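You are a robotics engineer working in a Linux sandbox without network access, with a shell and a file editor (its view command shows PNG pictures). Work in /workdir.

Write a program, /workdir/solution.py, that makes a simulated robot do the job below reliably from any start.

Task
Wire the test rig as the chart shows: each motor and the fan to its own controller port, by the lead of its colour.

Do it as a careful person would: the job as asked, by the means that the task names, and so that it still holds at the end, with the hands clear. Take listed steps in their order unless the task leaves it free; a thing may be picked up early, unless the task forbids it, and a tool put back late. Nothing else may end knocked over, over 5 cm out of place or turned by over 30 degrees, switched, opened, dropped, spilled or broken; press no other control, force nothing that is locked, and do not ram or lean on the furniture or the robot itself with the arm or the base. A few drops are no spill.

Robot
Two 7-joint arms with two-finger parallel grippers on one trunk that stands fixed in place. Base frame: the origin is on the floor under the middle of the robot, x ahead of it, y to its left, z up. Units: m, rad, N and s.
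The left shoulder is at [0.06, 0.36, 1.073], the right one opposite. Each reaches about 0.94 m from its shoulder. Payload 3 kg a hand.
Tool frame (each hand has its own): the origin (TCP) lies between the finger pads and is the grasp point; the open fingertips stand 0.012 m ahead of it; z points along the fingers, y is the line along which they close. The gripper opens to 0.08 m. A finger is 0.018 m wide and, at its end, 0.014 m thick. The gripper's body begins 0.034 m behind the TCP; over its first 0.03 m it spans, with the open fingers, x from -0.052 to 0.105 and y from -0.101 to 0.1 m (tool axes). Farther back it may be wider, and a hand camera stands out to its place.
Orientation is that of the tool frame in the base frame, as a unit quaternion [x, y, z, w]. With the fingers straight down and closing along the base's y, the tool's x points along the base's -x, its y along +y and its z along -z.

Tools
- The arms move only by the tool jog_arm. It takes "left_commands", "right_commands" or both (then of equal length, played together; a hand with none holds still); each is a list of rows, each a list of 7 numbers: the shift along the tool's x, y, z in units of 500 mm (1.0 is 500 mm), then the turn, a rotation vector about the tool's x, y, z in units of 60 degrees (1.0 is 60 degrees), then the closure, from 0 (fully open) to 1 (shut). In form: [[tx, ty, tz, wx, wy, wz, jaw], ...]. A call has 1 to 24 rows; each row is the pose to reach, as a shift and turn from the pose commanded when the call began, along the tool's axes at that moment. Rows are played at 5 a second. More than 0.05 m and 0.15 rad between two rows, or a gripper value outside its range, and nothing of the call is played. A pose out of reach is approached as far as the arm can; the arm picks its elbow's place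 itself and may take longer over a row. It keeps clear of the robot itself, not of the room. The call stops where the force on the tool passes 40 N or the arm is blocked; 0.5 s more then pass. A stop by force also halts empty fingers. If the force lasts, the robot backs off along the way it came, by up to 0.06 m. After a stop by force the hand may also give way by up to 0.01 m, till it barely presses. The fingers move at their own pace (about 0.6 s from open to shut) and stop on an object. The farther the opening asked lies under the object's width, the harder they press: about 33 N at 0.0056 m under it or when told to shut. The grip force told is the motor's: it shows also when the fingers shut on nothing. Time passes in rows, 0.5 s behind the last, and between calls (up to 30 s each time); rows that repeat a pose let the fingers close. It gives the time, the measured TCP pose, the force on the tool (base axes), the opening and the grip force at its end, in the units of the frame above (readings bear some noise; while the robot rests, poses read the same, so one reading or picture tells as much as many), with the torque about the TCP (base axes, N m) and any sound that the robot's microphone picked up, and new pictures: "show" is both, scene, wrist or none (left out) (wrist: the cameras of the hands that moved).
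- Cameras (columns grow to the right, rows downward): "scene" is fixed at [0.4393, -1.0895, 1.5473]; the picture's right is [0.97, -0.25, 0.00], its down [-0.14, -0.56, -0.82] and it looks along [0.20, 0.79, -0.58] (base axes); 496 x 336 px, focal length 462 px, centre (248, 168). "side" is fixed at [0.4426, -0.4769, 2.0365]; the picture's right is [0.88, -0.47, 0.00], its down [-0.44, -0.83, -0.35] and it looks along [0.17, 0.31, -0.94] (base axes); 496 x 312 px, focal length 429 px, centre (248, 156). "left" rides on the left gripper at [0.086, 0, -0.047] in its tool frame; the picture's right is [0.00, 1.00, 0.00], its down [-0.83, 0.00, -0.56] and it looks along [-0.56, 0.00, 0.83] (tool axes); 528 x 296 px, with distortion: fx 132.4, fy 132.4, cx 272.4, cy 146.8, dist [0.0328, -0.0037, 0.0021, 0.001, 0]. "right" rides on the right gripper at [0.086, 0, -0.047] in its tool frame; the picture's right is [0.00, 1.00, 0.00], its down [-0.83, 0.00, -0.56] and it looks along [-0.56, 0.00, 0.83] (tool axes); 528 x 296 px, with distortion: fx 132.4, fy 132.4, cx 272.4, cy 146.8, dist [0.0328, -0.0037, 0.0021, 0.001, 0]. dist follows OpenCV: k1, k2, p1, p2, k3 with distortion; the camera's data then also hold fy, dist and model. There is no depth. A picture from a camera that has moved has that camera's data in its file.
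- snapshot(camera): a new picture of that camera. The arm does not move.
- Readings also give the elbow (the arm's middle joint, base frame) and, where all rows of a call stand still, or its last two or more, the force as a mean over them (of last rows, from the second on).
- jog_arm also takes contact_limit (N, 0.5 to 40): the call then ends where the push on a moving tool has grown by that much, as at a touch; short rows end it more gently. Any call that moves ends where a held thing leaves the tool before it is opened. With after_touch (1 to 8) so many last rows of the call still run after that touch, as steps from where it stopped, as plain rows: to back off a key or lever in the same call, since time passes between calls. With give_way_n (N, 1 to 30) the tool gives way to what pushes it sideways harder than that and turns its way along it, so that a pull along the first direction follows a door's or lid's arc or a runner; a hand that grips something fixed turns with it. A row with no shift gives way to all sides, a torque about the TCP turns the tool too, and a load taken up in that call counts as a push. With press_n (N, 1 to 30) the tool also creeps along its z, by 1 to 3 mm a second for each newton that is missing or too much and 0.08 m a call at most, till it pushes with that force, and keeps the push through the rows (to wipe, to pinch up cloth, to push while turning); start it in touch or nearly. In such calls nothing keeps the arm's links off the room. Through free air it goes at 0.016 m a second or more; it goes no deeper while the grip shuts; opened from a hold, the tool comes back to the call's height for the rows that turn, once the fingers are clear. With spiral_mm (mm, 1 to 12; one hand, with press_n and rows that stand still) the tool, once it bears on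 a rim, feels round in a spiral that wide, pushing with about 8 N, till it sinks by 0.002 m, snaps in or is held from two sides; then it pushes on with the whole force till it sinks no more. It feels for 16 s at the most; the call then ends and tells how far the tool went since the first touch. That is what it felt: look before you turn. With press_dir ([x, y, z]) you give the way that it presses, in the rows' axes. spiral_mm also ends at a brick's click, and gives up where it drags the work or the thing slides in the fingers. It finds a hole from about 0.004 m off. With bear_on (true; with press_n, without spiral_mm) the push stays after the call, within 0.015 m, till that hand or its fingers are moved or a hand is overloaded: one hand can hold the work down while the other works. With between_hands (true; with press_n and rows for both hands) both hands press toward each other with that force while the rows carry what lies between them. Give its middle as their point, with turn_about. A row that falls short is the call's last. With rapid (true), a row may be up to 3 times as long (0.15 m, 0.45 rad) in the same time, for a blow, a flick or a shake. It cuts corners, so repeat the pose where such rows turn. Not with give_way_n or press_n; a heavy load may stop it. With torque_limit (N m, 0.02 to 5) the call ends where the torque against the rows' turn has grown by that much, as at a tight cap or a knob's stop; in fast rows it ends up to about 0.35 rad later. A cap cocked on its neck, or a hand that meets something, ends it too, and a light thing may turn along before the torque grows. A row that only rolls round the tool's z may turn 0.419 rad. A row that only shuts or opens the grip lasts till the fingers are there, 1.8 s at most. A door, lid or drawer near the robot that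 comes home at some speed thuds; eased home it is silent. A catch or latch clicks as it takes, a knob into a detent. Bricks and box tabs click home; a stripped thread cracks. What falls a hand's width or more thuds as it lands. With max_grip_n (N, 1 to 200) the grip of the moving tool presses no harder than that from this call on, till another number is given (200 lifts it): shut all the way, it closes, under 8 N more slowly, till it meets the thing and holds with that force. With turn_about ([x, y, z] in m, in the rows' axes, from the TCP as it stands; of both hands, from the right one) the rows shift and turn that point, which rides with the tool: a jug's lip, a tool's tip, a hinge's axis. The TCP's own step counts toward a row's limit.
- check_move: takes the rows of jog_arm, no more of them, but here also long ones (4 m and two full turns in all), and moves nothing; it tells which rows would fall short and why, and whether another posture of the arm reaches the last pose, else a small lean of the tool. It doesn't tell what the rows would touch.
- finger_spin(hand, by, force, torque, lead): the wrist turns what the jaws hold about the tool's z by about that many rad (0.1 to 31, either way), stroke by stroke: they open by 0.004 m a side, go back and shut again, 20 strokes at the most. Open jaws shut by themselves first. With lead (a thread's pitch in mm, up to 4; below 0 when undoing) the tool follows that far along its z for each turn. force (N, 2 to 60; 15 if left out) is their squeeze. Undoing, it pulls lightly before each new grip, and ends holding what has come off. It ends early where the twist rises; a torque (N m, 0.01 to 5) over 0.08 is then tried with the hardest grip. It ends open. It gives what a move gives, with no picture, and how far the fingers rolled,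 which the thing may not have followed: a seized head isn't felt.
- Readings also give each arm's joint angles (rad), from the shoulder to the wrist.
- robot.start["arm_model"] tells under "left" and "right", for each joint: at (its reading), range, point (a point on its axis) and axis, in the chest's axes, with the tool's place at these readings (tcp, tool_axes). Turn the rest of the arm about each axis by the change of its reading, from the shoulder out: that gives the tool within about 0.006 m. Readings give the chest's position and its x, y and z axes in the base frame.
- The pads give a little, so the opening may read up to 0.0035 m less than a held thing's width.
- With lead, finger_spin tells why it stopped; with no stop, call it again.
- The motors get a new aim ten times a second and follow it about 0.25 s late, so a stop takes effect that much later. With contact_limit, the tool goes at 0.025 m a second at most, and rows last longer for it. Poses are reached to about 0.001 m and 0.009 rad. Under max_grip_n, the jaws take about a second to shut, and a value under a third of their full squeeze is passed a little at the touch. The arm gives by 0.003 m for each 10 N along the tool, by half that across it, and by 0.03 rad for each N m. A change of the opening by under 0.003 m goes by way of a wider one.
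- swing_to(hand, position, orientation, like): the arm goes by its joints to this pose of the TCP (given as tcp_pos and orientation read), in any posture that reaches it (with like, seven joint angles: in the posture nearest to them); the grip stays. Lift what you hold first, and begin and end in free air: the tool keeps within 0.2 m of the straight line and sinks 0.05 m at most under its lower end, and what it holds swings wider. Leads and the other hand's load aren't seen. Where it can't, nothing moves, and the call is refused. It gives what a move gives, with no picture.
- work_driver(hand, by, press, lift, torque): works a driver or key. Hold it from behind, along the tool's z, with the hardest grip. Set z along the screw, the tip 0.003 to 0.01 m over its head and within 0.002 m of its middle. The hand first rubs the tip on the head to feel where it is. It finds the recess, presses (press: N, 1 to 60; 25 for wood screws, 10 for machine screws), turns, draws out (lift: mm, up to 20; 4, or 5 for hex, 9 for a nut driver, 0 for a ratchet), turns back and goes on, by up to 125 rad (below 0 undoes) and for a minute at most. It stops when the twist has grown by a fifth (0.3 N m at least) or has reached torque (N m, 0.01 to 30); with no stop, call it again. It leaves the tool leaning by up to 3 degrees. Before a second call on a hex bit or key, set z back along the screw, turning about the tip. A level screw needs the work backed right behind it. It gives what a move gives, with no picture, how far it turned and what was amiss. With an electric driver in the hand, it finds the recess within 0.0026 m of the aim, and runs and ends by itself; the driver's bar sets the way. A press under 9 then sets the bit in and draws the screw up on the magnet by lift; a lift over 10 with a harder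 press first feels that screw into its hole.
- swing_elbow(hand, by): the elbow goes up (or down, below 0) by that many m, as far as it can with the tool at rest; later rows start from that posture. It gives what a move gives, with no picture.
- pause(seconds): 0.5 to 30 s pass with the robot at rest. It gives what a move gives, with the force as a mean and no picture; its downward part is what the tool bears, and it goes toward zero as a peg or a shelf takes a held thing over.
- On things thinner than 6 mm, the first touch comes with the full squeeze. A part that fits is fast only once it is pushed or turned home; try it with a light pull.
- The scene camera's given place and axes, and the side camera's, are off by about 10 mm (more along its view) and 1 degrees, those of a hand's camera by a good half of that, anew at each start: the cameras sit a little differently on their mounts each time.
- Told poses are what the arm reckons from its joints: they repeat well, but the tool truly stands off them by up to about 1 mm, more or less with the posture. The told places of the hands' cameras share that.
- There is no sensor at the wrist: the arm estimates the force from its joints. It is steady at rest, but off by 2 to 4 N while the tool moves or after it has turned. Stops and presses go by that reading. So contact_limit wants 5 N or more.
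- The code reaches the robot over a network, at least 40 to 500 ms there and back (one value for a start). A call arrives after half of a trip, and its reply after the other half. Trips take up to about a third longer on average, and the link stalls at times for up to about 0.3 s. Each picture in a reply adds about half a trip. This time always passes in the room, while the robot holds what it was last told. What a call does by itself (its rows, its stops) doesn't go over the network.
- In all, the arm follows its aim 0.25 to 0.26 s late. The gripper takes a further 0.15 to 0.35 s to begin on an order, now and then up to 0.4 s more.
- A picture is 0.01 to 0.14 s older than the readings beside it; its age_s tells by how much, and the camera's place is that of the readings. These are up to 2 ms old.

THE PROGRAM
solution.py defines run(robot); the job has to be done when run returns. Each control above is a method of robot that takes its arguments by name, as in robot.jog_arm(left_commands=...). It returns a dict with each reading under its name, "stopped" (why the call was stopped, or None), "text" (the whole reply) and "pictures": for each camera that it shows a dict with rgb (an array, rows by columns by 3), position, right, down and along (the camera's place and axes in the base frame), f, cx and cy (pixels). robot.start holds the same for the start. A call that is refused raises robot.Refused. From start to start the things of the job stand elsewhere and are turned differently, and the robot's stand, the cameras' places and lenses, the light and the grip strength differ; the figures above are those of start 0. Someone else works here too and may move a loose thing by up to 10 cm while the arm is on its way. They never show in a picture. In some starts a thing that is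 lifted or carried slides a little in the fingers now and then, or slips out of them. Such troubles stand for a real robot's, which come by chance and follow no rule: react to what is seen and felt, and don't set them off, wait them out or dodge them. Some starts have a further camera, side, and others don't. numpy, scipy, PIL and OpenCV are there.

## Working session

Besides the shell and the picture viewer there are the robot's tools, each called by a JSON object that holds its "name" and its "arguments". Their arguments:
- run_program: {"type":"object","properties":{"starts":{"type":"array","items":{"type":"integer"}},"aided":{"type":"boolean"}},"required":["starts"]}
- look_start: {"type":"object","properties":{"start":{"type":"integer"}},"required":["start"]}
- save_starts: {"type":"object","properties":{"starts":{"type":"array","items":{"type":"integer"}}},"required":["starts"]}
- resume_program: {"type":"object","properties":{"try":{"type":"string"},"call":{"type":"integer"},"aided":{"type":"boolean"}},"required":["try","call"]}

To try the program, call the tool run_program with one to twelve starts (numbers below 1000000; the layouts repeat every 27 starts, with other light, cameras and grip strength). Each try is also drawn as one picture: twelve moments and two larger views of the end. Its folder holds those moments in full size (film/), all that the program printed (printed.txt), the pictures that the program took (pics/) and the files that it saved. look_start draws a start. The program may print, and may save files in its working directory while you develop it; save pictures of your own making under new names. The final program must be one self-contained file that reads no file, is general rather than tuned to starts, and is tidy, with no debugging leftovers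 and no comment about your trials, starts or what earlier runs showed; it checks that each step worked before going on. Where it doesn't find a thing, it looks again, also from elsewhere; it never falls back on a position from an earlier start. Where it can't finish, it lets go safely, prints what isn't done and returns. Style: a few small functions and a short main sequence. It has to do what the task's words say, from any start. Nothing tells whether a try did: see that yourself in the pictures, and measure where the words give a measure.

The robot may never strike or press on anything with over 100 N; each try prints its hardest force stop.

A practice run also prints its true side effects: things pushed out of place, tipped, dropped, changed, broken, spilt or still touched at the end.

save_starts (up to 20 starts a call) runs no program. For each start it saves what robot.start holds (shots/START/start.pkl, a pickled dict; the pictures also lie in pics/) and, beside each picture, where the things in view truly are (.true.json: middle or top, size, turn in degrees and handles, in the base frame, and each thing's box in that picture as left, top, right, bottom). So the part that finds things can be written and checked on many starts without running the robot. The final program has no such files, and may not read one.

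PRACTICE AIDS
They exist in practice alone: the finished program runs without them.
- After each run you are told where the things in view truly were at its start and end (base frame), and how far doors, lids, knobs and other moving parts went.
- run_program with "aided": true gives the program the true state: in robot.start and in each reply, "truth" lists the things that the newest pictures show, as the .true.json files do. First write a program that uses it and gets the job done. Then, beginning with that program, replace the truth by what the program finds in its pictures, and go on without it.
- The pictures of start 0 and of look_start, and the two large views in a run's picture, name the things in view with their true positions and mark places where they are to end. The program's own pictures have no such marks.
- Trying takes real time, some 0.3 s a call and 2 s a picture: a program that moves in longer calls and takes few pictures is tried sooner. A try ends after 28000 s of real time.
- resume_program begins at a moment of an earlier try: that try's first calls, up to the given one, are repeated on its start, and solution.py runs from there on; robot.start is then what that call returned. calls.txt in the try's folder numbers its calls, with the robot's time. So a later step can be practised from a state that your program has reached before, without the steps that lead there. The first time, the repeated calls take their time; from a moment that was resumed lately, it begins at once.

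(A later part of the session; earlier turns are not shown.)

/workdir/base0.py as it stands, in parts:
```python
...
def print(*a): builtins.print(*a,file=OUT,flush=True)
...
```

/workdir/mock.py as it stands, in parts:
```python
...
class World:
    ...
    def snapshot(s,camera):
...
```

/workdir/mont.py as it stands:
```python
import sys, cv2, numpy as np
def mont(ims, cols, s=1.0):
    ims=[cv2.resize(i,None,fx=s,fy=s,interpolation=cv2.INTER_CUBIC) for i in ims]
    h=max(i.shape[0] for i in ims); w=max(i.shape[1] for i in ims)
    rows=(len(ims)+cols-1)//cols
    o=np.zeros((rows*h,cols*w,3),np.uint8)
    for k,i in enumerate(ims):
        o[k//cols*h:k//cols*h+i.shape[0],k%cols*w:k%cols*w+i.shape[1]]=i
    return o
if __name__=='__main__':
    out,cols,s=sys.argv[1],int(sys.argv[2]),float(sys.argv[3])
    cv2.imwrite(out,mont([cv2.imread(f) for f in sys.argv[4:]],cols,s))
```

{"name": "run_program", "arguments": {"starts": [162,163,164,166,167,168,171,172,174,177,186,188], "aided": false}}

```text
start 162: the program ran to its end; ended at 863 s after 551 calls; force stops 0; side effects: none; picture: runs/031_start162/film.png
truly, at the start (base frame, m): red lead middle [0.533, 0.142, 0.741]; red plug middle [0.593, 0.227, 0.746], turned -64.0 degrees; red plug middle [0.637, 0.137, 0.746], turned -64.0 degrees; blue lead middle [0.619, 0.071, 0.743]; blue plug middle [0.726, 0.084, 0.746], turned -115.0 degrees; blue plug middle [0.684, -0.007, 0.746], turned -115.0 degrees; yellow lead middle [0.632, -0.048, 0.743]; yellow plug middle [0.735, -0.061, 0.746], turned -126.0 degrees; yellow plug middle [0.676, -0.142, 0.746], turned -126.0 degrees; green lead middle [0.545, -0.138, 0.742]; green plug middle [0.638, -0.09, 0.747], turned -91.0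 degrees; green plug middle [0.636, -0.19, 0.746], turned -91.0 degrees; orange lead middle [0.627, -0.364, 0.743]; orange plug middle [0.728, -0.34, 0.746], turned -106.0 degrees; orange plug middle [0.701, -0.436, 0.746], turned -106.0 degrees
truly, at the end (base frame, m): red lead middle [0.694, 0.091, 0.758]; red plug middle [0.782, 0.16, 0.77], turned -90.0 degrees; red plug middle [0.782, 0.021, 0.77], turned -91.0 degrees; blue lead middle [0.694, 0.026, 0.756]; blue plug middle [0.782, 0.09, 0.77], turned -90.0 degrees; blue plug middle [0.783, -0.027, 0.77], turned -90.0 degrees; yellow lead middle [0.698, -0.157, 0.756]; yellow plug middle [0.782, -0.075, 0.77], turned -90.0 degrees; yellow plug middle [0.782, -0.24, 0.77], turned -90.0 degrees; green lead middle [0.701, -0.214, 0.755]; green plug middle [0.783, -0.123, 0.77], turned -90.0 degrees; green plug middle [0.782, -0.305, 0.77], turned -90.0 degrees; orange lead middle [0.704, -0.271, 0.755]; orange plug middle [0.782, -0.171, 0.77], turned -89.0 degrees; orange plug middle [0.782, -0.37, 0.77], turned -90.0 degrees

start 163: the program ran to its end; ended at 875 s after 586 calls; force stops 0; side effects: none; picture: runs/031_start163/film.png
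truly, at the start (base frame, m): red lead middle [0.593, 0.248, 0.743]; red plug middle [0.697, 0.238, 0.746], turned -125.0 degrees; red plug middle [0.64, 0.155, 0.746], turned -125.0 degrees; blue lead middle [0.664, 0.19, 0.755]; blue plug middle [0.756, 0.239, 0.746], turned -94.0 degrees; blue plug middle [0.75, 0.139, 0.746], turned -94.0 degrees; yellow lead middle [0.655, -0.009, 0.743]; yellow plug middle [0.723, 0.071, 0.746], turned -69.0 degrees; yellow plug middle [0.758, -0.023, 0.746], turned -69.0 degrees; green lead middle [0.656, -0.124, 0.743]; green plug middle [0.758, -0.1, 0.746], turned -105.0 degrees; green plug middle [0.731, -0.197, 0.746], turned -105.0 degrees; orange lead middle [0.679, -0.325, 0.743]; orange plug middle [0.772, -0.278, 0.746], turned -92.0 degrees; orange plug middle [0.768, -0.378, 0.746], turned -92.0 degrees
truly, at the end (base frame, m): red lead middle [0.694, 0.19, 0.761]; red plug middle [0.783, 0.259, 0.77], turned -90.0 degrees; red plug middle [0.782, 0.12, 0.77], turned -90.0 degrees; blue lead middle [0.695, 0.127, 0.76]; blue plug middle [0.782, 0.189, 0.77], turned -90.0 degrees; blue plug middle [0.782, 0.072, 0.77], turned -90.0 degrees; yellow lead middle [0.698, -0.058, 0.756]; yellow plug middle [0.782, 0.024, 0.77], turned -90.0 degrees; yellow plug middle [0.782, -0.141, 0.77], turned -90.0 degrees; green lead middle [0.701, -0.115, 0.755]; green plug middle [0.782, -0.024, 0.77], turned -90.0 degrees; green plug middle [0.782, -0.206, 0.77], turned -90.0 degrees; orange lead middle [0.703, -0.171, 0.759]; orange plug middle [0.782, -0.071, 0.77], turned -89.0 degrees; orange plug middle [0.782, -0.27, 0.77], turned -90.0 degrees

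start 164: the program ran to its end; ended at 933 s after 535 calls; force stops 0; side effects: none; picture: runs/031_start164/film.png
truly, at the start (base frame, m): red lead middle [0.652, 0.218, 0.743]; red plug middle [0.756, 0.212, 0.746], turned -122.0 degrees; red plug middle [0.703, 0.127, 0.746], turned -122.0 degrees; blue lead middle [0.563, -0.014, 0.743]; blue plug middle [0.653, 0.038, 0.746], turned -89.0 degrees; blue plug middle [0.656, -0.062, 0.746], turned -89.0 degrees; yellow lead middle [0.679, -0.119, 0.743]; yellow plug middle [0.759, -0.045, 0.746], turned -82.0 degrees; yellow plug middle [0.773, -0.144, 0.746], turned -82.0 degrees; green lead middle [0.668, -0.242, 0.743]; green plug middle [0.754, -0.183, 0.746], turned -84.0 degrees; green plug middle [0.764, -0.282, 0.746], turned -84.0 degrees; orange lead middle [0.603, -0.506, 0.743]; orange plug middle [0.671, -0.428, 0.746], turned -70.0 degrees; orange plug middle [0.705, -0.522, 0.746], turned -70.0 degrees
truly, at the end (base frame, m): red lead middle [0.695, 0.04, 0.758]; red plug middle [0.782, 0.11, 0.77], turned -90.0 degrees; red plug middle [0.782, -0.029, 0.77], turned -90.0 degrees; blue lead middle [0.693, -0.019, 0.756]; blue plug middle [0.782, 0.04, 0.77], turned -90.0 degrees; blue plug middle [0.782, -0.077, 0.77], turned -90.0 degrees; yellow lead middle [0.699, -0.215, 0.757]; yellow plug middle [0.782, -0.125, 0.77], turned -90.0 degrees; yellow plug middle [0.782, -0.291, 0.77], turned -90.0 degrees; green lead middle [0.701, -0.265, 0.755]; green plug middle [0.782, -0.173, 0.77], turned -90.0 degrees; green plug middle [0.782, -0.356, 0.77], turned -90.0 degrees; orange lead middle [0.703, -0.32, 0.76]; orange plug middle [0.782, -0.221, 0.77],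 turned -90.0 degrees; orange plug middle [0.782, -0.42, 0.771], turned -90.0 degrees

start 166: the program ran to its end; ended at 1009 s after 646 calls; force stops 0; side effects: none; picture: runs/031_start166/film.png
truly, at the start (base frame, m): red lead middle [0.533, 0.179, 0.743]; red plug middle [0.621, 0.236, 0.746], turned -86.0 degrees; red plug middle [0.628, 0.136, 0.746], turned -86.0 degrees; blue lead middle [0.568, 0.128, 0.743]; blue plug middle [0.656, 0.183, 0.746], turned -88.0 degrees; blue plug middle [0.662, 0.083, 0.746], turned -86.0 degrees; yellow lead middle [0.661, -0.098, 0.743]; yellow plug middle [0.749, -0.042, 0.746], turned -86.0 degrees; yellow plug middle [0.755, -0.142, 0.746], turned -86.0 degrees; green lead middle [0.568, -0.077, 0.743]; green plug middle [0.659, -0.026, 0.746], turned -89.0 degrees; green plug middle [0.66, -0.126, 0.747], turned -89.0 degrees; orange lead middle [0.674, -0.318, 0.743]; orange plug middle [0.774, -0.289, 0.746], turned -103.0 degrees; orange plug middle [0.753, -0.387, 0.746], turned -103.0 degrees
truly, at the end (base frame, m): red lead middle [0.695, 0.19, 0.755]; red plug middle [0.783, 0.26, 0.77], turned -90.0 degrees; red plug middle [0.783, 0.121, 0.77], turned -90.0 degrees; blue lead middle [0.694, 0.128, 0.756]; blue plug middle [0.782, 0.19, 0.77], turned -90.0 degrees; blue plug middle [0.783, 0.073, 0.77], turned -90.0 degrees; yellow lead middle [0.698, -0.057, 0.755]; yellow plug middle [0.782, 0.025, 0.77], turned -90.0 degrees; yellow plug middle [0.782, -0.14, 0.77], turned -90.0 degrees; green lead middle [0.699, -0.114, 0.76]; green plug middle [0.782, -0.023, 0.77], turned -90.0 degrees; green plug middle [0.782, -0.205, 0.77], turned -90.0 degrees; orange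 lead middle [0.703, -0.17, 0.758]; orange plug middle [0.782, -0.071, 0.77], turned -90.0 degrees; orange plug middle [0.782, -0.27, 0.77], turned -90.0 degrees

start 167: the program ran to its end; ended at 850 s after 534 calls; force stops 0; side effects: none; picture: runs/031_start167/film.png
truly, at the start (base frame, m): red lead middle [0.547, 0.269, 0.742]; red plug middle [0.65, 0.282, 0.746], turned -111.0 degrees; red plug middle [0.614, 0.189, 0.747], turned -112.0 degrees; blue lead middle [0.65, 0.191, 0.743]; blue plug middle [0.754, 0.2, 0.746], turned -114.0 degrees; blue plug middle [0.713, 0.108, 0.746], turned -114.0 degrees; yellow lead middle [0.68, 0.02, 0.743]; yellow plug middle [0.774, 0.064, 0.746], turned -94.0 degrees; yellow plug middle [0.768, -0.036, 0.746], turned -94.0 degrees; green lead middle [0.661, -0.147, 0.743]; green plug middle [0.748, -0.09, 0.746], turned -86.0 degrees; green plug middle [0.756, -0.19, 0.746], turned -86.0 degrees; orange lead middle [0.669, -0.39, 0.743]; orange plug middle [0.716, -0.297, 0.746], turned -56.0 degrees; orange plug middle [0.772, -0.38, 0.746], turned -56.0 degrees
truly, at the end (base frame, m): red lead middle [0.694, 0.14, 0.758]; red plug middle [0.782, 0.21, 0.771], turned -89.0 degrees; red plug middle [0.783, 0.071, 0.77], turned -90.0 degrees; blue lead middle [0.693, 0.081, 0.756]; blue plug middle [0.782, 0.139, 0.77], turned -90.0 degrees; blue plug middle [0.782, 0.022, 0.77], turned -90.0 degrees; yellow lead middle [0.698, -0.108, 0.757]; yellow plug middle [0.782, -0.025, 0.77], turned -90.0 degrees; yellow plug middle [0.782, -0.19, 0.77], turned -90.0 degrees; green lead middle [0.701, -0.164, 0.756]; green plug middle [0.782, -0.073, 0.77], turned -90.0 degrees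; green plug middle [0.782, -0.255, 0.77], turned -90.0 degrees; orange lead middle [0.703, -0.22, 0.759]; orange plug middle [0.782, -0.121, 0.77], turned -90.0 degrees; orange plug middle [0.782, -0.32, 0.77], turned -91.0 degrees

start 168: the program ran to its end; ended at 920 s after 573 calls; force stops 0; side effects: none; picture: runs/031_start168/film.png
truly, at the start (base frame, m): red lead middle [0.614, 0.192, 0.743]; red plug middle [0.661, 0.285, 0.746], turned -56.0 degrees; red plug middle [0.717, 0.202, 0.746], turned -56.0 degrees; blue lead middle [0.526, 0.021, 0.741]; blue plug middle [0.623, 0.06, 0.746], turned -97.0 degrees; blue plug middle [0.611, -0.04, 0.746], turned -97.0 degrees; yellow lead middle [0.655, -0.155, 0.743]; yellow plug middle [0.742, -0.096, 0.746], turned -84.0 degrees; yellow plug middle [0.748, -0.196, 0.746], turned -83.0 degrees; green lead middle [0.648, -0.238, 0.744]; green plug middle [0.711, -0.154, 0.747], turned -65.0 degrees; green plug middle [0.751, -0.246, 0.746], turned -65.0 degrees; orange lead middle [0.693, -0.401, 0.743]; orange plug middle [0.741, -0.309, 0.746], turned -56.0 degrees; orange plug middle [0.797, -0.393, 0.746], turned -56.0 degrees
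truly, at the end (base frame, m): red lead middle [0.695, 0.141, 0.755]; red plug middle [0.782, 0.21, 0.77], turned -90.0 degrees; red plug middle [0.782, 0.071, 0.77], turned -90.0 degrees; blue lead middle [0.693, 0.082, 0.756]; blue plug middle [0.782, 0.14, 0.77], turned -90.0 degrees; blue plug middle [0.782, 0.023, 0.77], turned -90.0 degrees; yellow lead middle [0.698, -0.107, 0.756]; yellow plug middle [0.782, -0.025, 0.77], turned -90.0 degrees; yellow plug middle [0.782, -0.19, 0.77], turned -90.0 degrees; green lead middle [0.7, -0.164, 0.757]; green plug middle [0.782, -0.073, 0.77], turned -90.0 degrees; green plug middle [0.782, -0.255, 0.77], turned -90.0 degrees; orange lead middle [0.703, -0.221, 0.76]; orange plug middle [0.782, -0.121, 0.77], turned -89.0 degrees; orange plug middle [0.782, -0.32, 0.77], turned -90.0 degrees

start 171: the program ran to its end; ended at 1025 s after 556 calls; force stops 0; side effects: none; picture: runs/031_start171/film.png
truly, at the start (base frame, m): red lead middle [0.609, 0.285, 0.743]; red plug middle [0.71, 0.311, 0.746], turned -104.0 degrees; red plug middle [0.685, 0.214, 0.746], turned -104.0 degrees; blue lead middle [0.67, 0.127, 0.743]; blue plug middle [0.744, 0.2, 0.746], turned -74.0 degrees; blue plug middle [0.771, 0.104, 0.746], turned -74.0 degrees; yellow lead middle [0.642, -0.043, 0.743]; yellow plug middle [0.743, -0.003, 0.746], turned -113.0 degrees; yellow plug middle [0.704, -0.095, 0.746], turned -113.0 degrees; green lead middle [0.595, -0.162, 0.743]; green plug middle [0.642, -0.069, 0.747], turned -56.0 degrees; green plug middle [0.699, -0.151, 0.746], turned -56.0 degrees; orange lead middle [0.531, -0.3, 0.741]; orange plug middle [0.63, -0.269, 0.746], turned -101.0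 degrees; orange plug middle [0.611, -0.367, 0.746], turned -101.0 degrees
truly, at the end (base frame, m): red lead middle [0.694, 0.141, 0.758]; red plug middle [0.782, 0.21, 0.771], turned -90.0 degrees; red plug middle [0.782, 0.071, 0.77], turned -90.0 degrees; blue lead middle [0.693, 0.082, 0.755]; blue plug middle [0.782, 0.14, 0.77], turned -90.0 degrees; blue plug middle [0.782, 0.023, 0.77], turned -90.0 degrees; yellow lead middle [0.708, -0.127, 0.758]; yellow plug middle [0.782, -0.025, 0.77], turned -90.0 degrees; yellow plug middle [0.782, -0.19, 0.77], turned -90.0 degrees; green lead middle [0.701, -0.162, 0.754]; green plug middle [0.782, -0.073, 0.769], turned -90.0 degrees; green plug middle [0.782, -0.255, 0.77], turned -90.0 degrees; orange lead middle [0.703, -0.221, 0.757]; orange plug middle [0.782, -0.121, 0.77], turned -90.0 degrees; orange plug middle [0.782, -0.32, 0.77], turned -90.0 degrees

start 172: the program ran to its end; ended at 874 s after 531 calls; force stops 0; side effects: none; picture: runs/031_start172/film.png
truly, at the start (base frame, m): red lead middle [0.668, 0.222, 0.743]; red plug middle [0.731, 0.305, 0.746], turned -66.0 degrees; red plug middle [0.772, 0.214, 0.746], turned -66.0 degrees; blue lead middle [0.645, 0.083, 0.743]; blue plug middle [0.726, 0.148, 0.746], turned -80.0 degrees; blue plug middle [0.744, 0.05, 0.746], turned -80.0 degrees; yellow lead middle [0.654, -0.048, 0.743]; yellow plug middle [0.749, -0.005, 0.746], turned -94.0 degrees; yellow plug middle [0.741, -0.105, 0.746], turned -94.0 degrees; green lead middle [0.635, -0.102, 0.744]; green plug middle [0.731, -0.061, 0.746], turned -95.0 degrees; green plug middle [0.722, -0.161, 0.746], turned -95.0 degrees; orange lead middle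 [0.538, -0.212, 0.742]; orange plug middle [0.642, -0.208, 0.746], turned -117.0 degrees; orange plug middle [0.597, -0.298, 0.746], turned -117.0 degrees
truly, at the end (base frame, m): red lead middle [0.695, 0.141, 0.759]; red plug middle [0.782, 0.21, 0.771], turned -90.0 degrees; red plug middle [0.782, 0.071, 0.77], turned -90.0 degrees; blue lead middle [0.693, 0.082, 0.756]; blue plug middle [0.782, 0.14, 0.77], turned -90.0 degrees; blue plug middle [0.782, 0.023, 0.77], turned -90.0 degrees; yellow lead middle [0.698, -0.107, 0.756]; yellow plug middle [0.782, -0.025, 0.77], turned -90.0 degrees; yellow plug middle [0.782, -0.19, 0.77], turned -90.0 degrees; green lead middle [0.7, -0.164, 0.757]; green plug middle [0.782, -0.073, 0.77], turned -89.0 degrees; green plug middle [0.782, -0.255, 0.77], turned -90.0 degrees; orange lead middle [0.703, -0.22, 0.759]; orange plug middle [0.782, -0.121, 0.77], turned -89.0 degrees; orange plug middle [0.782, -0.32, 0.77], turned -90.0 degrees

start 174: the program ran to its end; ended at 835 s after 529 calls; force stops 0; side effects: none; picture: runs/031_start174/film.png
truly, at the start (base frame, m): red lead middle [0.541, 0.095, 0.742]; red plug middle [0.602, 0.179, 0.746], turned -65.0 degrees; red plug middle [0.645, 0.089, 0.746], turned -65.0 degrees; blue lead middle [0.654, 0.12, 0.743]; blue plug middle [0.741, 0.179, 0.746], turned -85.0 degrees; blue plug middle [0.75, 0.079, 0.746], turned -85.0 degrees; yellow lead middle [0.604, -0.035, 0.743]; yellow plug middle [0.705, -0.009, 0.746], turned -104.0 degrees; yellow plug middle [0.681, -0.106, 0.746], turned -104.0 degrees; green lead middle [0.662, -0.209, 0.743]; green plug middle [0.74, -0.139, 0.746], turned -77.0 degrees; green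 plug middle [0.763, -0.237, 0.746], turned -77.0 degrees; orange lead middle [0.599, -0.407, 0.743]; orange plug middle [0.646, -0.314, 0.746], turned -56.0 degrees; orange plug middle [0.703, -0.397, 0.746], turned -56.0 degrees
truly, at the end (base frame, m): red lead middle [0.694, 0.141, 0.758]; red plug middle [0.782, 0.21, 0.771], turned -90.0 degrees; red plug middle [0.782, 0.071, 0.77], turned -90.0 degrees; blue lead middle [0.693, 0.082, 0.756]; blue plug middle [0.782, 0.14, 0.77], turned -90.0 degrees; blue plug middle [0.783, 0.023, 0.77], turned -90.0 degrees; yellow lead middle [0.698, -0.107, 0.756]; yellow plug middle [0.782, -0.025, 0.77], turned -90.0 degrees; yellow plug middle [0.782, -0.19, 0.77], turned -90.0 degrees; green lead middle [0.701, -0.164, 0.755]; green plug middle [0.782, -0.073, 0.77], turned -90.0 degrees; green plug middle [0.782, -0.255, 0.77], turned -90.0 degrees; orange lead middle [0.703, -0.22, 0.76]; orange plug middle [0.782, -0.121, 0.77], turned -90.0 degrees; orange plug middle [0.782, -0.32, 0.77], turned -90.0 degrees

start 177: the program ran to its end; ended at 1171 s after 664 calls; force stops 0; side effects: none; picture: runs/031_start177/film.png
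truly, at the start (base frame, m): red lead middle [0.569, 0.103, 0.743]; red plug middle [0.654, 0.163, 0.746], turned -83.0 degrees; red plug middle [0.666, 0.064, 0.746], turned -83.0 degrees; blue lead middle [0.663, -0.039, 0.743]; blue plug middle [0.764, -0.013, 0.746], turned -104.0 degrees; blue plug middle [0.74, -0.11, 0.746], turned -104.0 degrees; yellow lead middle [0.611, -0.092, 0.744]; yellow plug middle [0.705, -0.048, 0.746], turned -93.0 degrees; yellow plug middle [0.699, -0.148, 0.746], turned -93.0 degrees; green lead middle [0.586, -0.232, 0.743]; green plug middle [0.689, -0.214, 0.746], turned -109.0 degrees; green plug middle [0.657, -0.309, 0.746], turned -109.0 degrees; orange lead middle [0.684, -0.428, 0.743]; orange plug middle [0.741, -0.341, 0.746], turned -62.0 degrees; orange plug middle [0.788, -0.429, 0.746], turned -62.0 degrees
truly, at the end (base frame, m): red lead middle [0.695, 0.093, 0.757]; red plug middle [0.782, 0.16, 0.77], turned -90.0 degrees; red plug middle [0.782, 0.021, 0.77], turned -91.0 degrees; blue lead middle [0.693, 0.033, 0.756]; blue plug middle [0.782, 0.09, 0.77], turned -90.0 degrees; blue plug middle [0.782, -0.027, 0.77], turned -90.0 degrees; yellow lead middle [0.698, -0.158, 0.755]; yellow plug middle [0.782, -0.075, 0.77], turned -90.0 degrees; yellow plug middle [0.782, -0.24, 0.77], turned -90.0 degrees; green lead middle [0.701, -0.214, 0.756]; green plug middle [0.782, -0.123, 0.77], turned -89.0 degrees; green plug middle [0.782, -0.305, 0.77], turned -90.0 degrees; orange lead middle [0.704, -0.27, 0.756]; orange plug middle [0.782, -0.171, 0.77], turned -90.0 degrees; orange plug middle [0.782, -0.37, 0.77], turned -90.0 degrees

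start 186: the program ran to its end; ended at 969 s after 593 calls; force stops 0; side effects: none; picture: runs/031_start186/film.png
truly, at the start (base frame, m): red lead middle [0.66, 0.254, 0.743]; red plug middle [0.728, 0.332, 0.746], turned -70.0 degrees; red plug middle [0.763, 0.238, 0.746], turned -70.0 degrees; blue lead middle [0.588, 0.022, 0.744]; blue plug middle [0.691, 0.041, 0.747], turned -108.0 degrees; blue plug middle [0.659, -0.056, 0.746], turned -109.0 degrees; yellow lead middle [0.654, 0.044, 0.743]; yellow plug middle [0.735, 0.109, 0.746], turned -80.0 degrees; yellow plug middle [0.752, 0.011, 0.746], turned -80.0 degrees; green lead middle [0.653, -0.174, 0.743]; green plug middle [0.739, -0.115, 0.746], turned -84.0 degrees; green plug middle [0.75, -0.214, 0.746], turned -84.0 degrees; orange lead middle [0.563, -0.301, 0.743]; orange plug middle [0.662, -0.27, 0.746], turned -102.0 degrees; orange plug middle [0.642, -0.368, 0.746], turned -102.0 degrees
truly, at the end (base frame, m): red lead middle [0.695, 0.14, 0.757]; red plug middle [0.783, 0.21, 0.77], turned -90.0 degrees; red plug middle [0.783, 0.071, 0.77], turned -90.0 degrees; blue lead middle [0.693, 0.081, 0.756]; blue plug middle [0.783, 0.14, 0.77], turned -90.0 degrees; blue plug middle [0.782, 0.023, 0.77], turned -90.0 degrees; yellow lead middle [0.697, -0.108, 0.759]; yellow plug middle [0.782, -0.026, 0.77], turned -90.0 degrees; yellow plug middle [0.782, -0.19, 0.77], turned -90.0 degrees; green lead middle [0.701, -0.164, 0.755]; green plug middle [0.782, -0.073, 0.77], turned -90.0 degrees; green plug middle [0.782, -0.255, 0.77], turned -90.0 degrees; orange lead middle [0.703, -0.22, 0.759]; orange plug middle [0.782, -0.121, 0.77], turned -90.0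 degrees; orange plug middle [0.782, -0.32, 0.77], turned -90.0 degrees

start 188: the program ran to its end; ended at 1093 s after 647 calls; force stops 0; side effects: none; picture: runs/031_start188/film.png
truly, at the start (base frame, m): red lead middle [0.597, 0.262, 0.743]; red plug middle [0.684, 0.319, 0.746], turned -85.0 degrees; red plug middle [0.693, 0.22, 0.746], turned -85.0 degrees; blue lead middle [0.642, 0.044, 0.743]; blue plug middle [0.746, 0.05, 0.746], turned -115.0 degrees; blue plug middle [0.703, -0.041, 0.746], turned -114.0 degrees; yellow lead middle [0.633, -0.052, 0.744]; yellow plug middle [0.719, 0.007, 0.746], turned -87.0 degrees; yellow plug middle [0.728, -0.095, 0.746], turned -85.0 degrees; green lead middle [0.59, -0.166, 0.743]; green plug middle [0.69, -0.139, 0.746], turned -103.0 degrees; green plug middle [0.667, -0.236, 0.746], turned -103.0 degrees; orange lead middle [0.567, -0.312, 0.743]; orange plug middle [0.667, -0.283, 0.746], turned -102.0 degrees; orange plug middle [0.646, -0.381, 0.746], turned -102.0 degrees
truly, at the end (base frame, m): red lead middle [0.695, 0.141, 0.758]; red plug middle [0.782, 0.21, 0.77], turned -90.0 degrees; red plug middle [0.782, 0.071, 0.771], turned -90.0 degrees; blue lead middle [0.693, 0.082, 0.756]; blue plug middle [0.782, 0.14, 0.77], turned -90.0 degrees; blue plug middle [0.782, 0.023, 0.77], turned -90.0 degrees; yellow lead middle [0.698, -0.111, 0.757]; yellow plug middle [0.782, -0.025, 0.77], turned -89.0 degrees; yellow plug middle [0.782, -0.19, 0.77], turned -90.0 degrees; green lead middle [0.701, -0.164, 0.755]; green plug middle [0.782, -0.073, 0.77], turned -90.0 degrees; green plug middle [0.782, -0.255, 0.77], turned -90.0 degrees; orange lead middle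 [0.703, -0.22, 0.758]; orange plug middle [0.782, -0.121, 0.77], turned -89.0 degrees; orange plug middle [0.782, -0.32, 0.77], turned -90.0 degrees
```

```bash
cd /workdir && cat > pat.py <<'EOF'
import glob,sys,re,os
for d in sorted(glob.glob(f'runs/{sys.argv[1]}_*')):
    C=[l.split() for l in open(d+'/calls.txt')];C=[c for c in C if c[3]!='swing_to']
    S=[i for i,c in enumerate(C) if c[3]=='snapshot'][18:]
    out=[];prev=0;run=1
    for a,b in zip(S,S[1:]):
        g=b-a
        if g>4: out.append((g,int(C[a][0]),run));run=1
        else: run+=1
    s=' '.join(f'{g}@{n}' + (f'(looks{r})' if r>5 else '') for g,n,r in out)
    s=re.sub(r'\b[78]@\d+ (10|11)@\d+( |$)','IN ',s)
    print(d[9:],os.path.getsize(d+'/printed.txt'),s)
EOF
python pat.py 031; python - <<'EOF'
import cv2,glob
from mont import mont
ims=[]
for d in sorted(glob.glob('runs/031_*')):
    for n in('left','right'):
        i=cv2.imread(sorted(glob.glob(d+f'/pics/*_{n}.png'))[-1])[20:190,110:430].copy();cv2.putText(i,d[-3:],(2,165),0,0.5,(255,255,255),1);ims.append(i)
cv2.imwrite('v/end031.png',mont(ims,4,1.1))
EOF
```

```text
start162 0 IN IN IN IN IN IN IN IN IN 15@292 IN 15@342 15@362 15@381 15@400 15@419 15@438 15@457 14@476 15@494 15@513 14@532
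start163 0 IN IN IN IN 15@158 IN IN IN IN IN IN 15@342 15@361 15@380 14@399 15@417 15@436 14@455 15@473 15@493 15@512 15@531 14@550 14@568
start164 0 IN 15@79 IN IN IN IN IN IN IN IN IN 15@344 15@364 15@383 15@402 15@421 15@440 15@459 15@478 15@497 14@516
start166 0 IN IN IN 15@131 IN 14@181 IN IN IN IN IN 10@336 IN 14@384 15@402 14@422 15@440 15@459 15@478 14@497 14@515 15@533 15@552 15@571 15@590 15@609 14@628
start167 0 IN IN IN IN IN IN 15@212 IN IN IN IN 15@344 15@363 15@382 15@401 15@420 15@440 15@459 15@478 15@497 14@516
start168 0 IN IN IN IN 14@157 IN IN IN 14@260 IN IN IN 15@365 15@385 15@404 15@423 15@442 14@461 15@479 15@498 15@517 15@536 14@555
start171 0 IN 14@80 IN IN IN IN IN 15@237 IN IN IN IN 15@366 15@385 15@404 15@423 15@442 15@462 15@481 15@500 15@519 14@538
start172 0 IN IN IN IN IN IN IN IN 15@264 IN IN 15@342 15@361 15@380 15@399 15@418 15@437 15@456 15@475 15@494 14@513
start174 0 IN IN IN IN IN IN 14@211 IN IN IN IN 15@339 15@358 15@377 15@396 15@415 15@435 15@454 15@473 15@492 14@511
start177 0 IN 14@80 IN 14@130 IN 14@180 14@203 IN 14@254 IN IN IN IN 9@385 IN IN 15@455 15@475 15@494 15@513 15@532 14@551 15@569 15@588 15@607 15@626 14@645
start186 0 IN IN IN IN 14@158 14@189(looks9) IN IN IN IN 7@325(looks9) 10@332 7@359(looks9) 10@366 14@385 15@403 15@422 15@441 15@460 15@479 15@499 15@518 15@537 15@556 14@575
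start188 0 IN IN IN IN 14@159 IN 15@210 15@234 IN IN IN 14@340 IN 15@389 IN 15@440 15@459 15@478 15@497 15@516 14@535 15@553 15@572 15@591 15@610 14@629
```

View /workdir/v/end031.png

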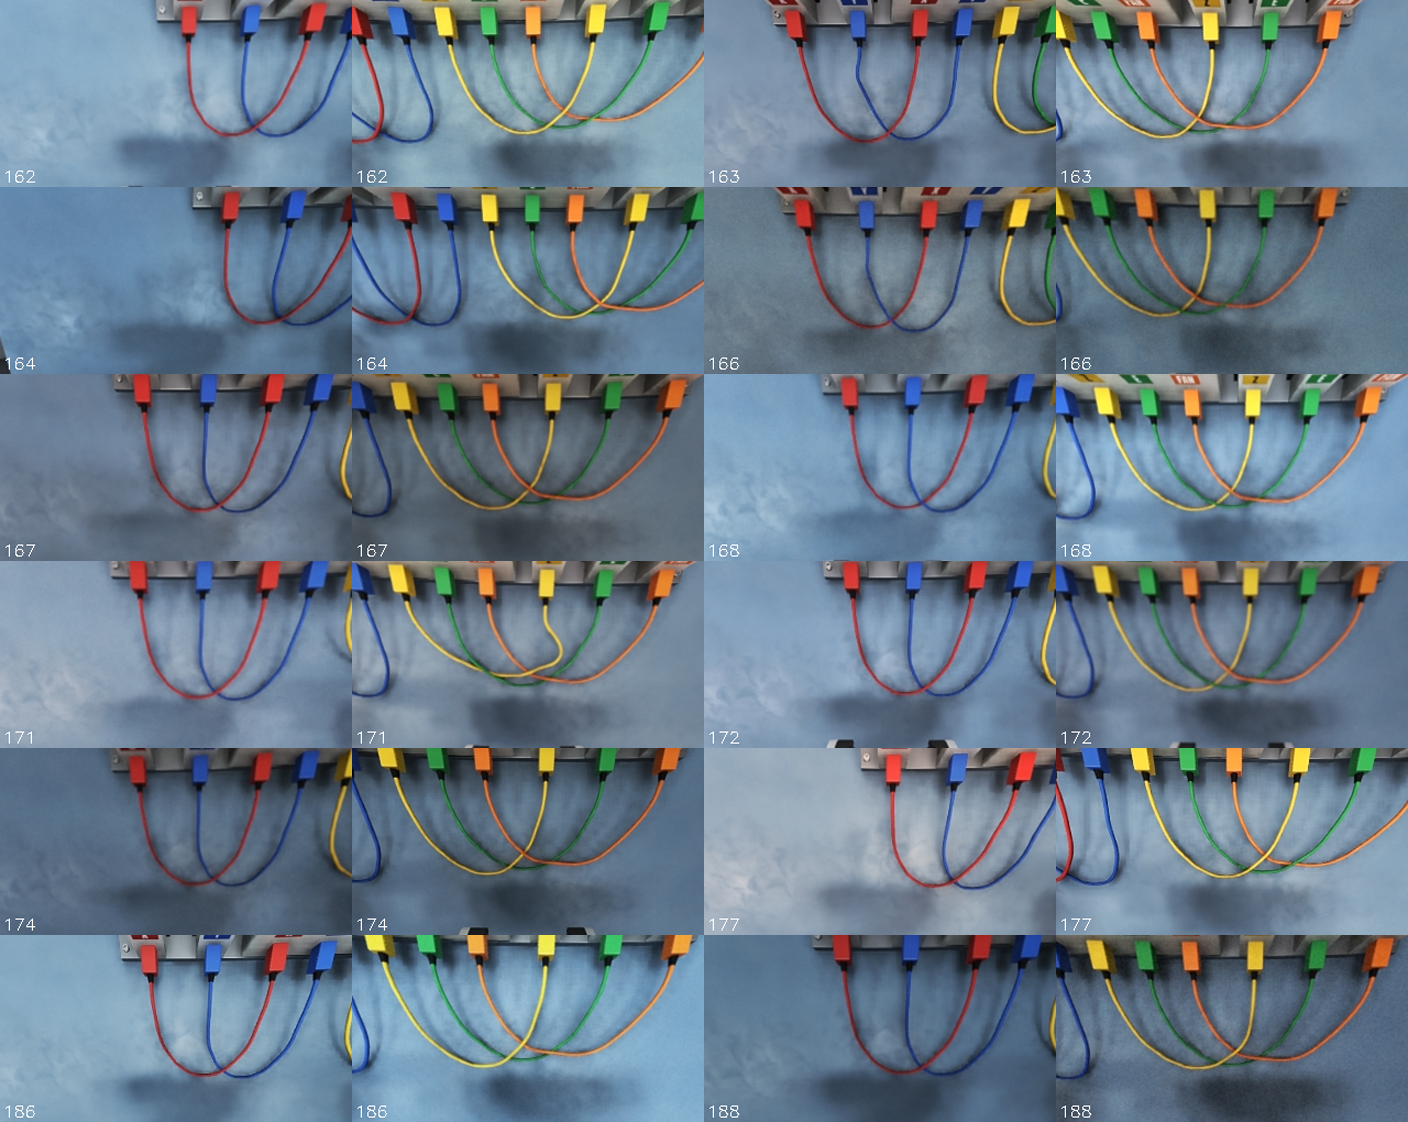

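```bash
cd /workdir && sed -n 336,346p runs/031_start166/calls.txt | tr '\n' ';'; echo; sed -n 385,394p runs/031_start177/calls.txt | tr '\n' ';'; cat > solution.py <<'EOF'
def run(robot):
    s = robot.start
    print(s["stopped"], {k: v for k, v in s.items() if k.endswith(("tcp_pos", "ft_force", "gripper_width"))})
    for n in ("left", "right"):
        robot.snapshot(camera=n)
EOF
```

```text
336 590.4 s snapshot;337 594.0 s jog_arm;338 595.2 s jog_arm;339 597.4 s jog_arm;340 599.2 s jog_arm;341 602.1 s jog_arm;342 603.4 s jog_arm;343 605.4 s jog_arm;344 607.2 s jog_arm;345 608.4 s swing_to;346 610.8 s jog_arm;
385 729.0 s snapshot;386 732.8 s jog_arm;387 734.1 s jog_arm;388 738.2 s jog_arm;389 740.4 s jog_arm;390 741.7 s jog_arm;391 743.8 s jog_arm;392 745.7 s jog_arm;393 748.3 s jog_arm;394 748.6 s snapshot;
```

{"name": "resume_program", "arguments": {"try": "031_start166", "call": 340}}

```text
start 166: the program ran to its end; ended at 600 s after 2 calls; force stops 0; side effects: lead e a is still touched; lead e is still touched; picture: runs/032_start166/film.png
truly, at the start (base frame, m): red lead middle [0.533, 0.179, 0.743]; red plug middle [0.621, 0.236, 0.746], turned -86.0 degrees; red plug middle [0.628, 0.136, 0.746], turned -86.0 degrees; blue lead middle [0.568, 0.128, 0.743]; blue plug middle [0.656, 0.183, 0.746], turned -88.0 degrees; blue plug middle [0.662, 0.083, 0.746], turned -86.0 degrees; yellow lead middle [0.661, -0.098, 0.743]; yellow plug middle [0.749, -0.042, 0.746], turned -86.0 degrees; yellow plug middle [0.755, -0.142, 0.746], turned -86.0 degrees; green lead middle [0.568, -0.077, 0.743]; green plug middle [0.659, -0.026, 0.746], turned -89.0 degrees; green plug middle [0.66, -0.126, 0.747], turned -89.0 degrees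; orange lead middle [0.674, -0.318, 0.743]; orange plug middle [0.774, -0.289, 0.746], turned -103.0 degrees; orange plug middle [0.753, -0.387, 0.746], turned -103.0 degrees
truly, at the end (base frame, m): red lead middle [0.694, 0.19, 0.758]; red plug middle [0.782, 0.259, 0.772], turned -89.0 degrees; red plug middle [0.782, 0.121, 0.77], turned -90.0 degrees; blue lead middle [0.694, 0.128, 0.758]; blue plug middle [0.782, 0.19, 0.772], turned -90.0 degrees; blue plug middle [0.782, 0.073, 0.77], turned -90.0 degrees; yellow lead middle [0.697, -0.059, 0.757]; yellow plug middle [0.782, 0.024, 0.772], turned -88.0 degrees; yellow plug middle [0.782, -0.14, 0.77], turned -90.0 degrees; green lead middle [0.652, -0.15, 0.751]; green plug middle [0.645, -0.013, 0.749], turned -30.0 degrees; green plug middle [0.782, -0.205, 0.771], turned -90.0 degrees; orange lead middle [0.703, -0.17, 0.759]; orange plug middle [0.782, -0.071, 0.77], turned -90.0 degrees; orange plug middle [0.782, -0.27, 0.771], turned -90.0 degrees; wiring chart middle [1.028, -0.091, 0.873], turned -95.0 degrees
None {'left_tcp_pos': [0.5811, 0.5012, 1.0187], 'left_ft_force': [-0.5, 0.7, -1.1], 'left_gripper_width': 0.0502, 'right_tcp_pos': [0.6286, -0.0396, 0.7567], 'right_ft_force': [1.2, -4.1, 4.5], 'right_gripper_width': 0.0}
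```

{"name": "resume_program", "arguments": {"try": "031_start177", "call": 388}}

```text
start 177: the program ran to its end; ended at 739 s after 2 calls; force stops 0; side effects: lead z a is still touched; lead y is still touched; picture: runs/033_start177/film.png
truly, at the start (base frame, m): red lead middle [0.569, 0.103, 0.743]; red plug middle [0.654, 0.163, 0.746], turned -83.0 degrees; red plug middle [0.666, 0.064, 0.746], turned -83.0 degrees; blue lead middle [0.663, -0.039, 0.743]; blue plug middle [0.764, -0.013, 0.746], turned -104.0 degrees; blue plug middle [0.74, -0.11, 0.746], turned -104.0 degrees; yellow lead middle [0.611, -0.092, 0.744]; yellow plug middle [0.705, -0.048, 0.746], turned -93.0 degrees; yellow plug middle [0.699, -0.148, 0.746], turned -93.0 degrees; green lead middle [0.586, -0.232, 0.743]; green plug middle [0.689, -0.214, 0.746], turned -109.0 degrees; green plug middle [0.657, -0.309, 0.746], turned -109.0 degrees; orange lead middle [0.684, -0.428, 0.743]; orange plug middle [0.741, -0.341, 0.746], turned -62.0 degrees; orange plug middle [0.788, -0.429, 0.746], turned -62.0 degrees
truly, at the end (base frame, m): red lead middle [0.694, 0.093, 0.758]; red plug middle [0.782, 0.16, 0.77], turned -90.0 degrees; red plug middle [0.782, 0.021, 0.771], turned -90.0 degrees; blue lead middle [0.694, 0.038, 0.754]; blue plug middle [0.782, 0.09, 0.77], turned -90.0 degrees; blue plug middle [0.782, -0.027, 0.77], turned -90.0 degrees; yellow lead middle [0.615, -0.033, 0.744]; yellow plug middle [0.718, -0.035, 0.746], turned -131.0 degrees; yellow plug middle [0.659, -0.136, 0.746], turned -126.0 degrees; green lead middle [0.7, -0.214, 0.754]; green plug middle [0.782, -0.123, 0.768], turned -90.0 degrees; green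 plug middle [0.782, -0.305, 0.771], turned -90.0 degrees; orange lead middle [0.703, -0.271, 0.757]; orange plug middle [0.782, -0.171, 0.77], turned -89.0 degrees; orange plug middle [0.782, -0.37, 0.771], turned -90.0 degrees; wiring chart middle [1.01, 0.007, 0.873], turned -85.0 degrees
stopped in row 17 (right hand): the force on the tool changed by as much as was asked; the commanded pose now lies on the row's line, as far along as the tool got {'left_tcp_pos': [0.5799, 0.4994, 1.0194], 'left_ft_force': [0.7, 0.8, 1.0], 'left_gripper_width': 0.05, 'right_tcp_pos': [0.7138, -0.0374, 0.7669], 'right_ft_force': [0.2, 0.4, 1.6], 'right_gripper_width': 0.0218}
```

```bash
cd /workdir && cp final_v7.py solution.py && python mont.py v/ab.png 2 1.3 $(ls runs/032*/pics/*.png | tail -n 2) $(ls runs/033*/pics/*.png | tail -n 2); cmp solution.py runs/031_start188/solution.py && echo restored
```

```text
restored
```

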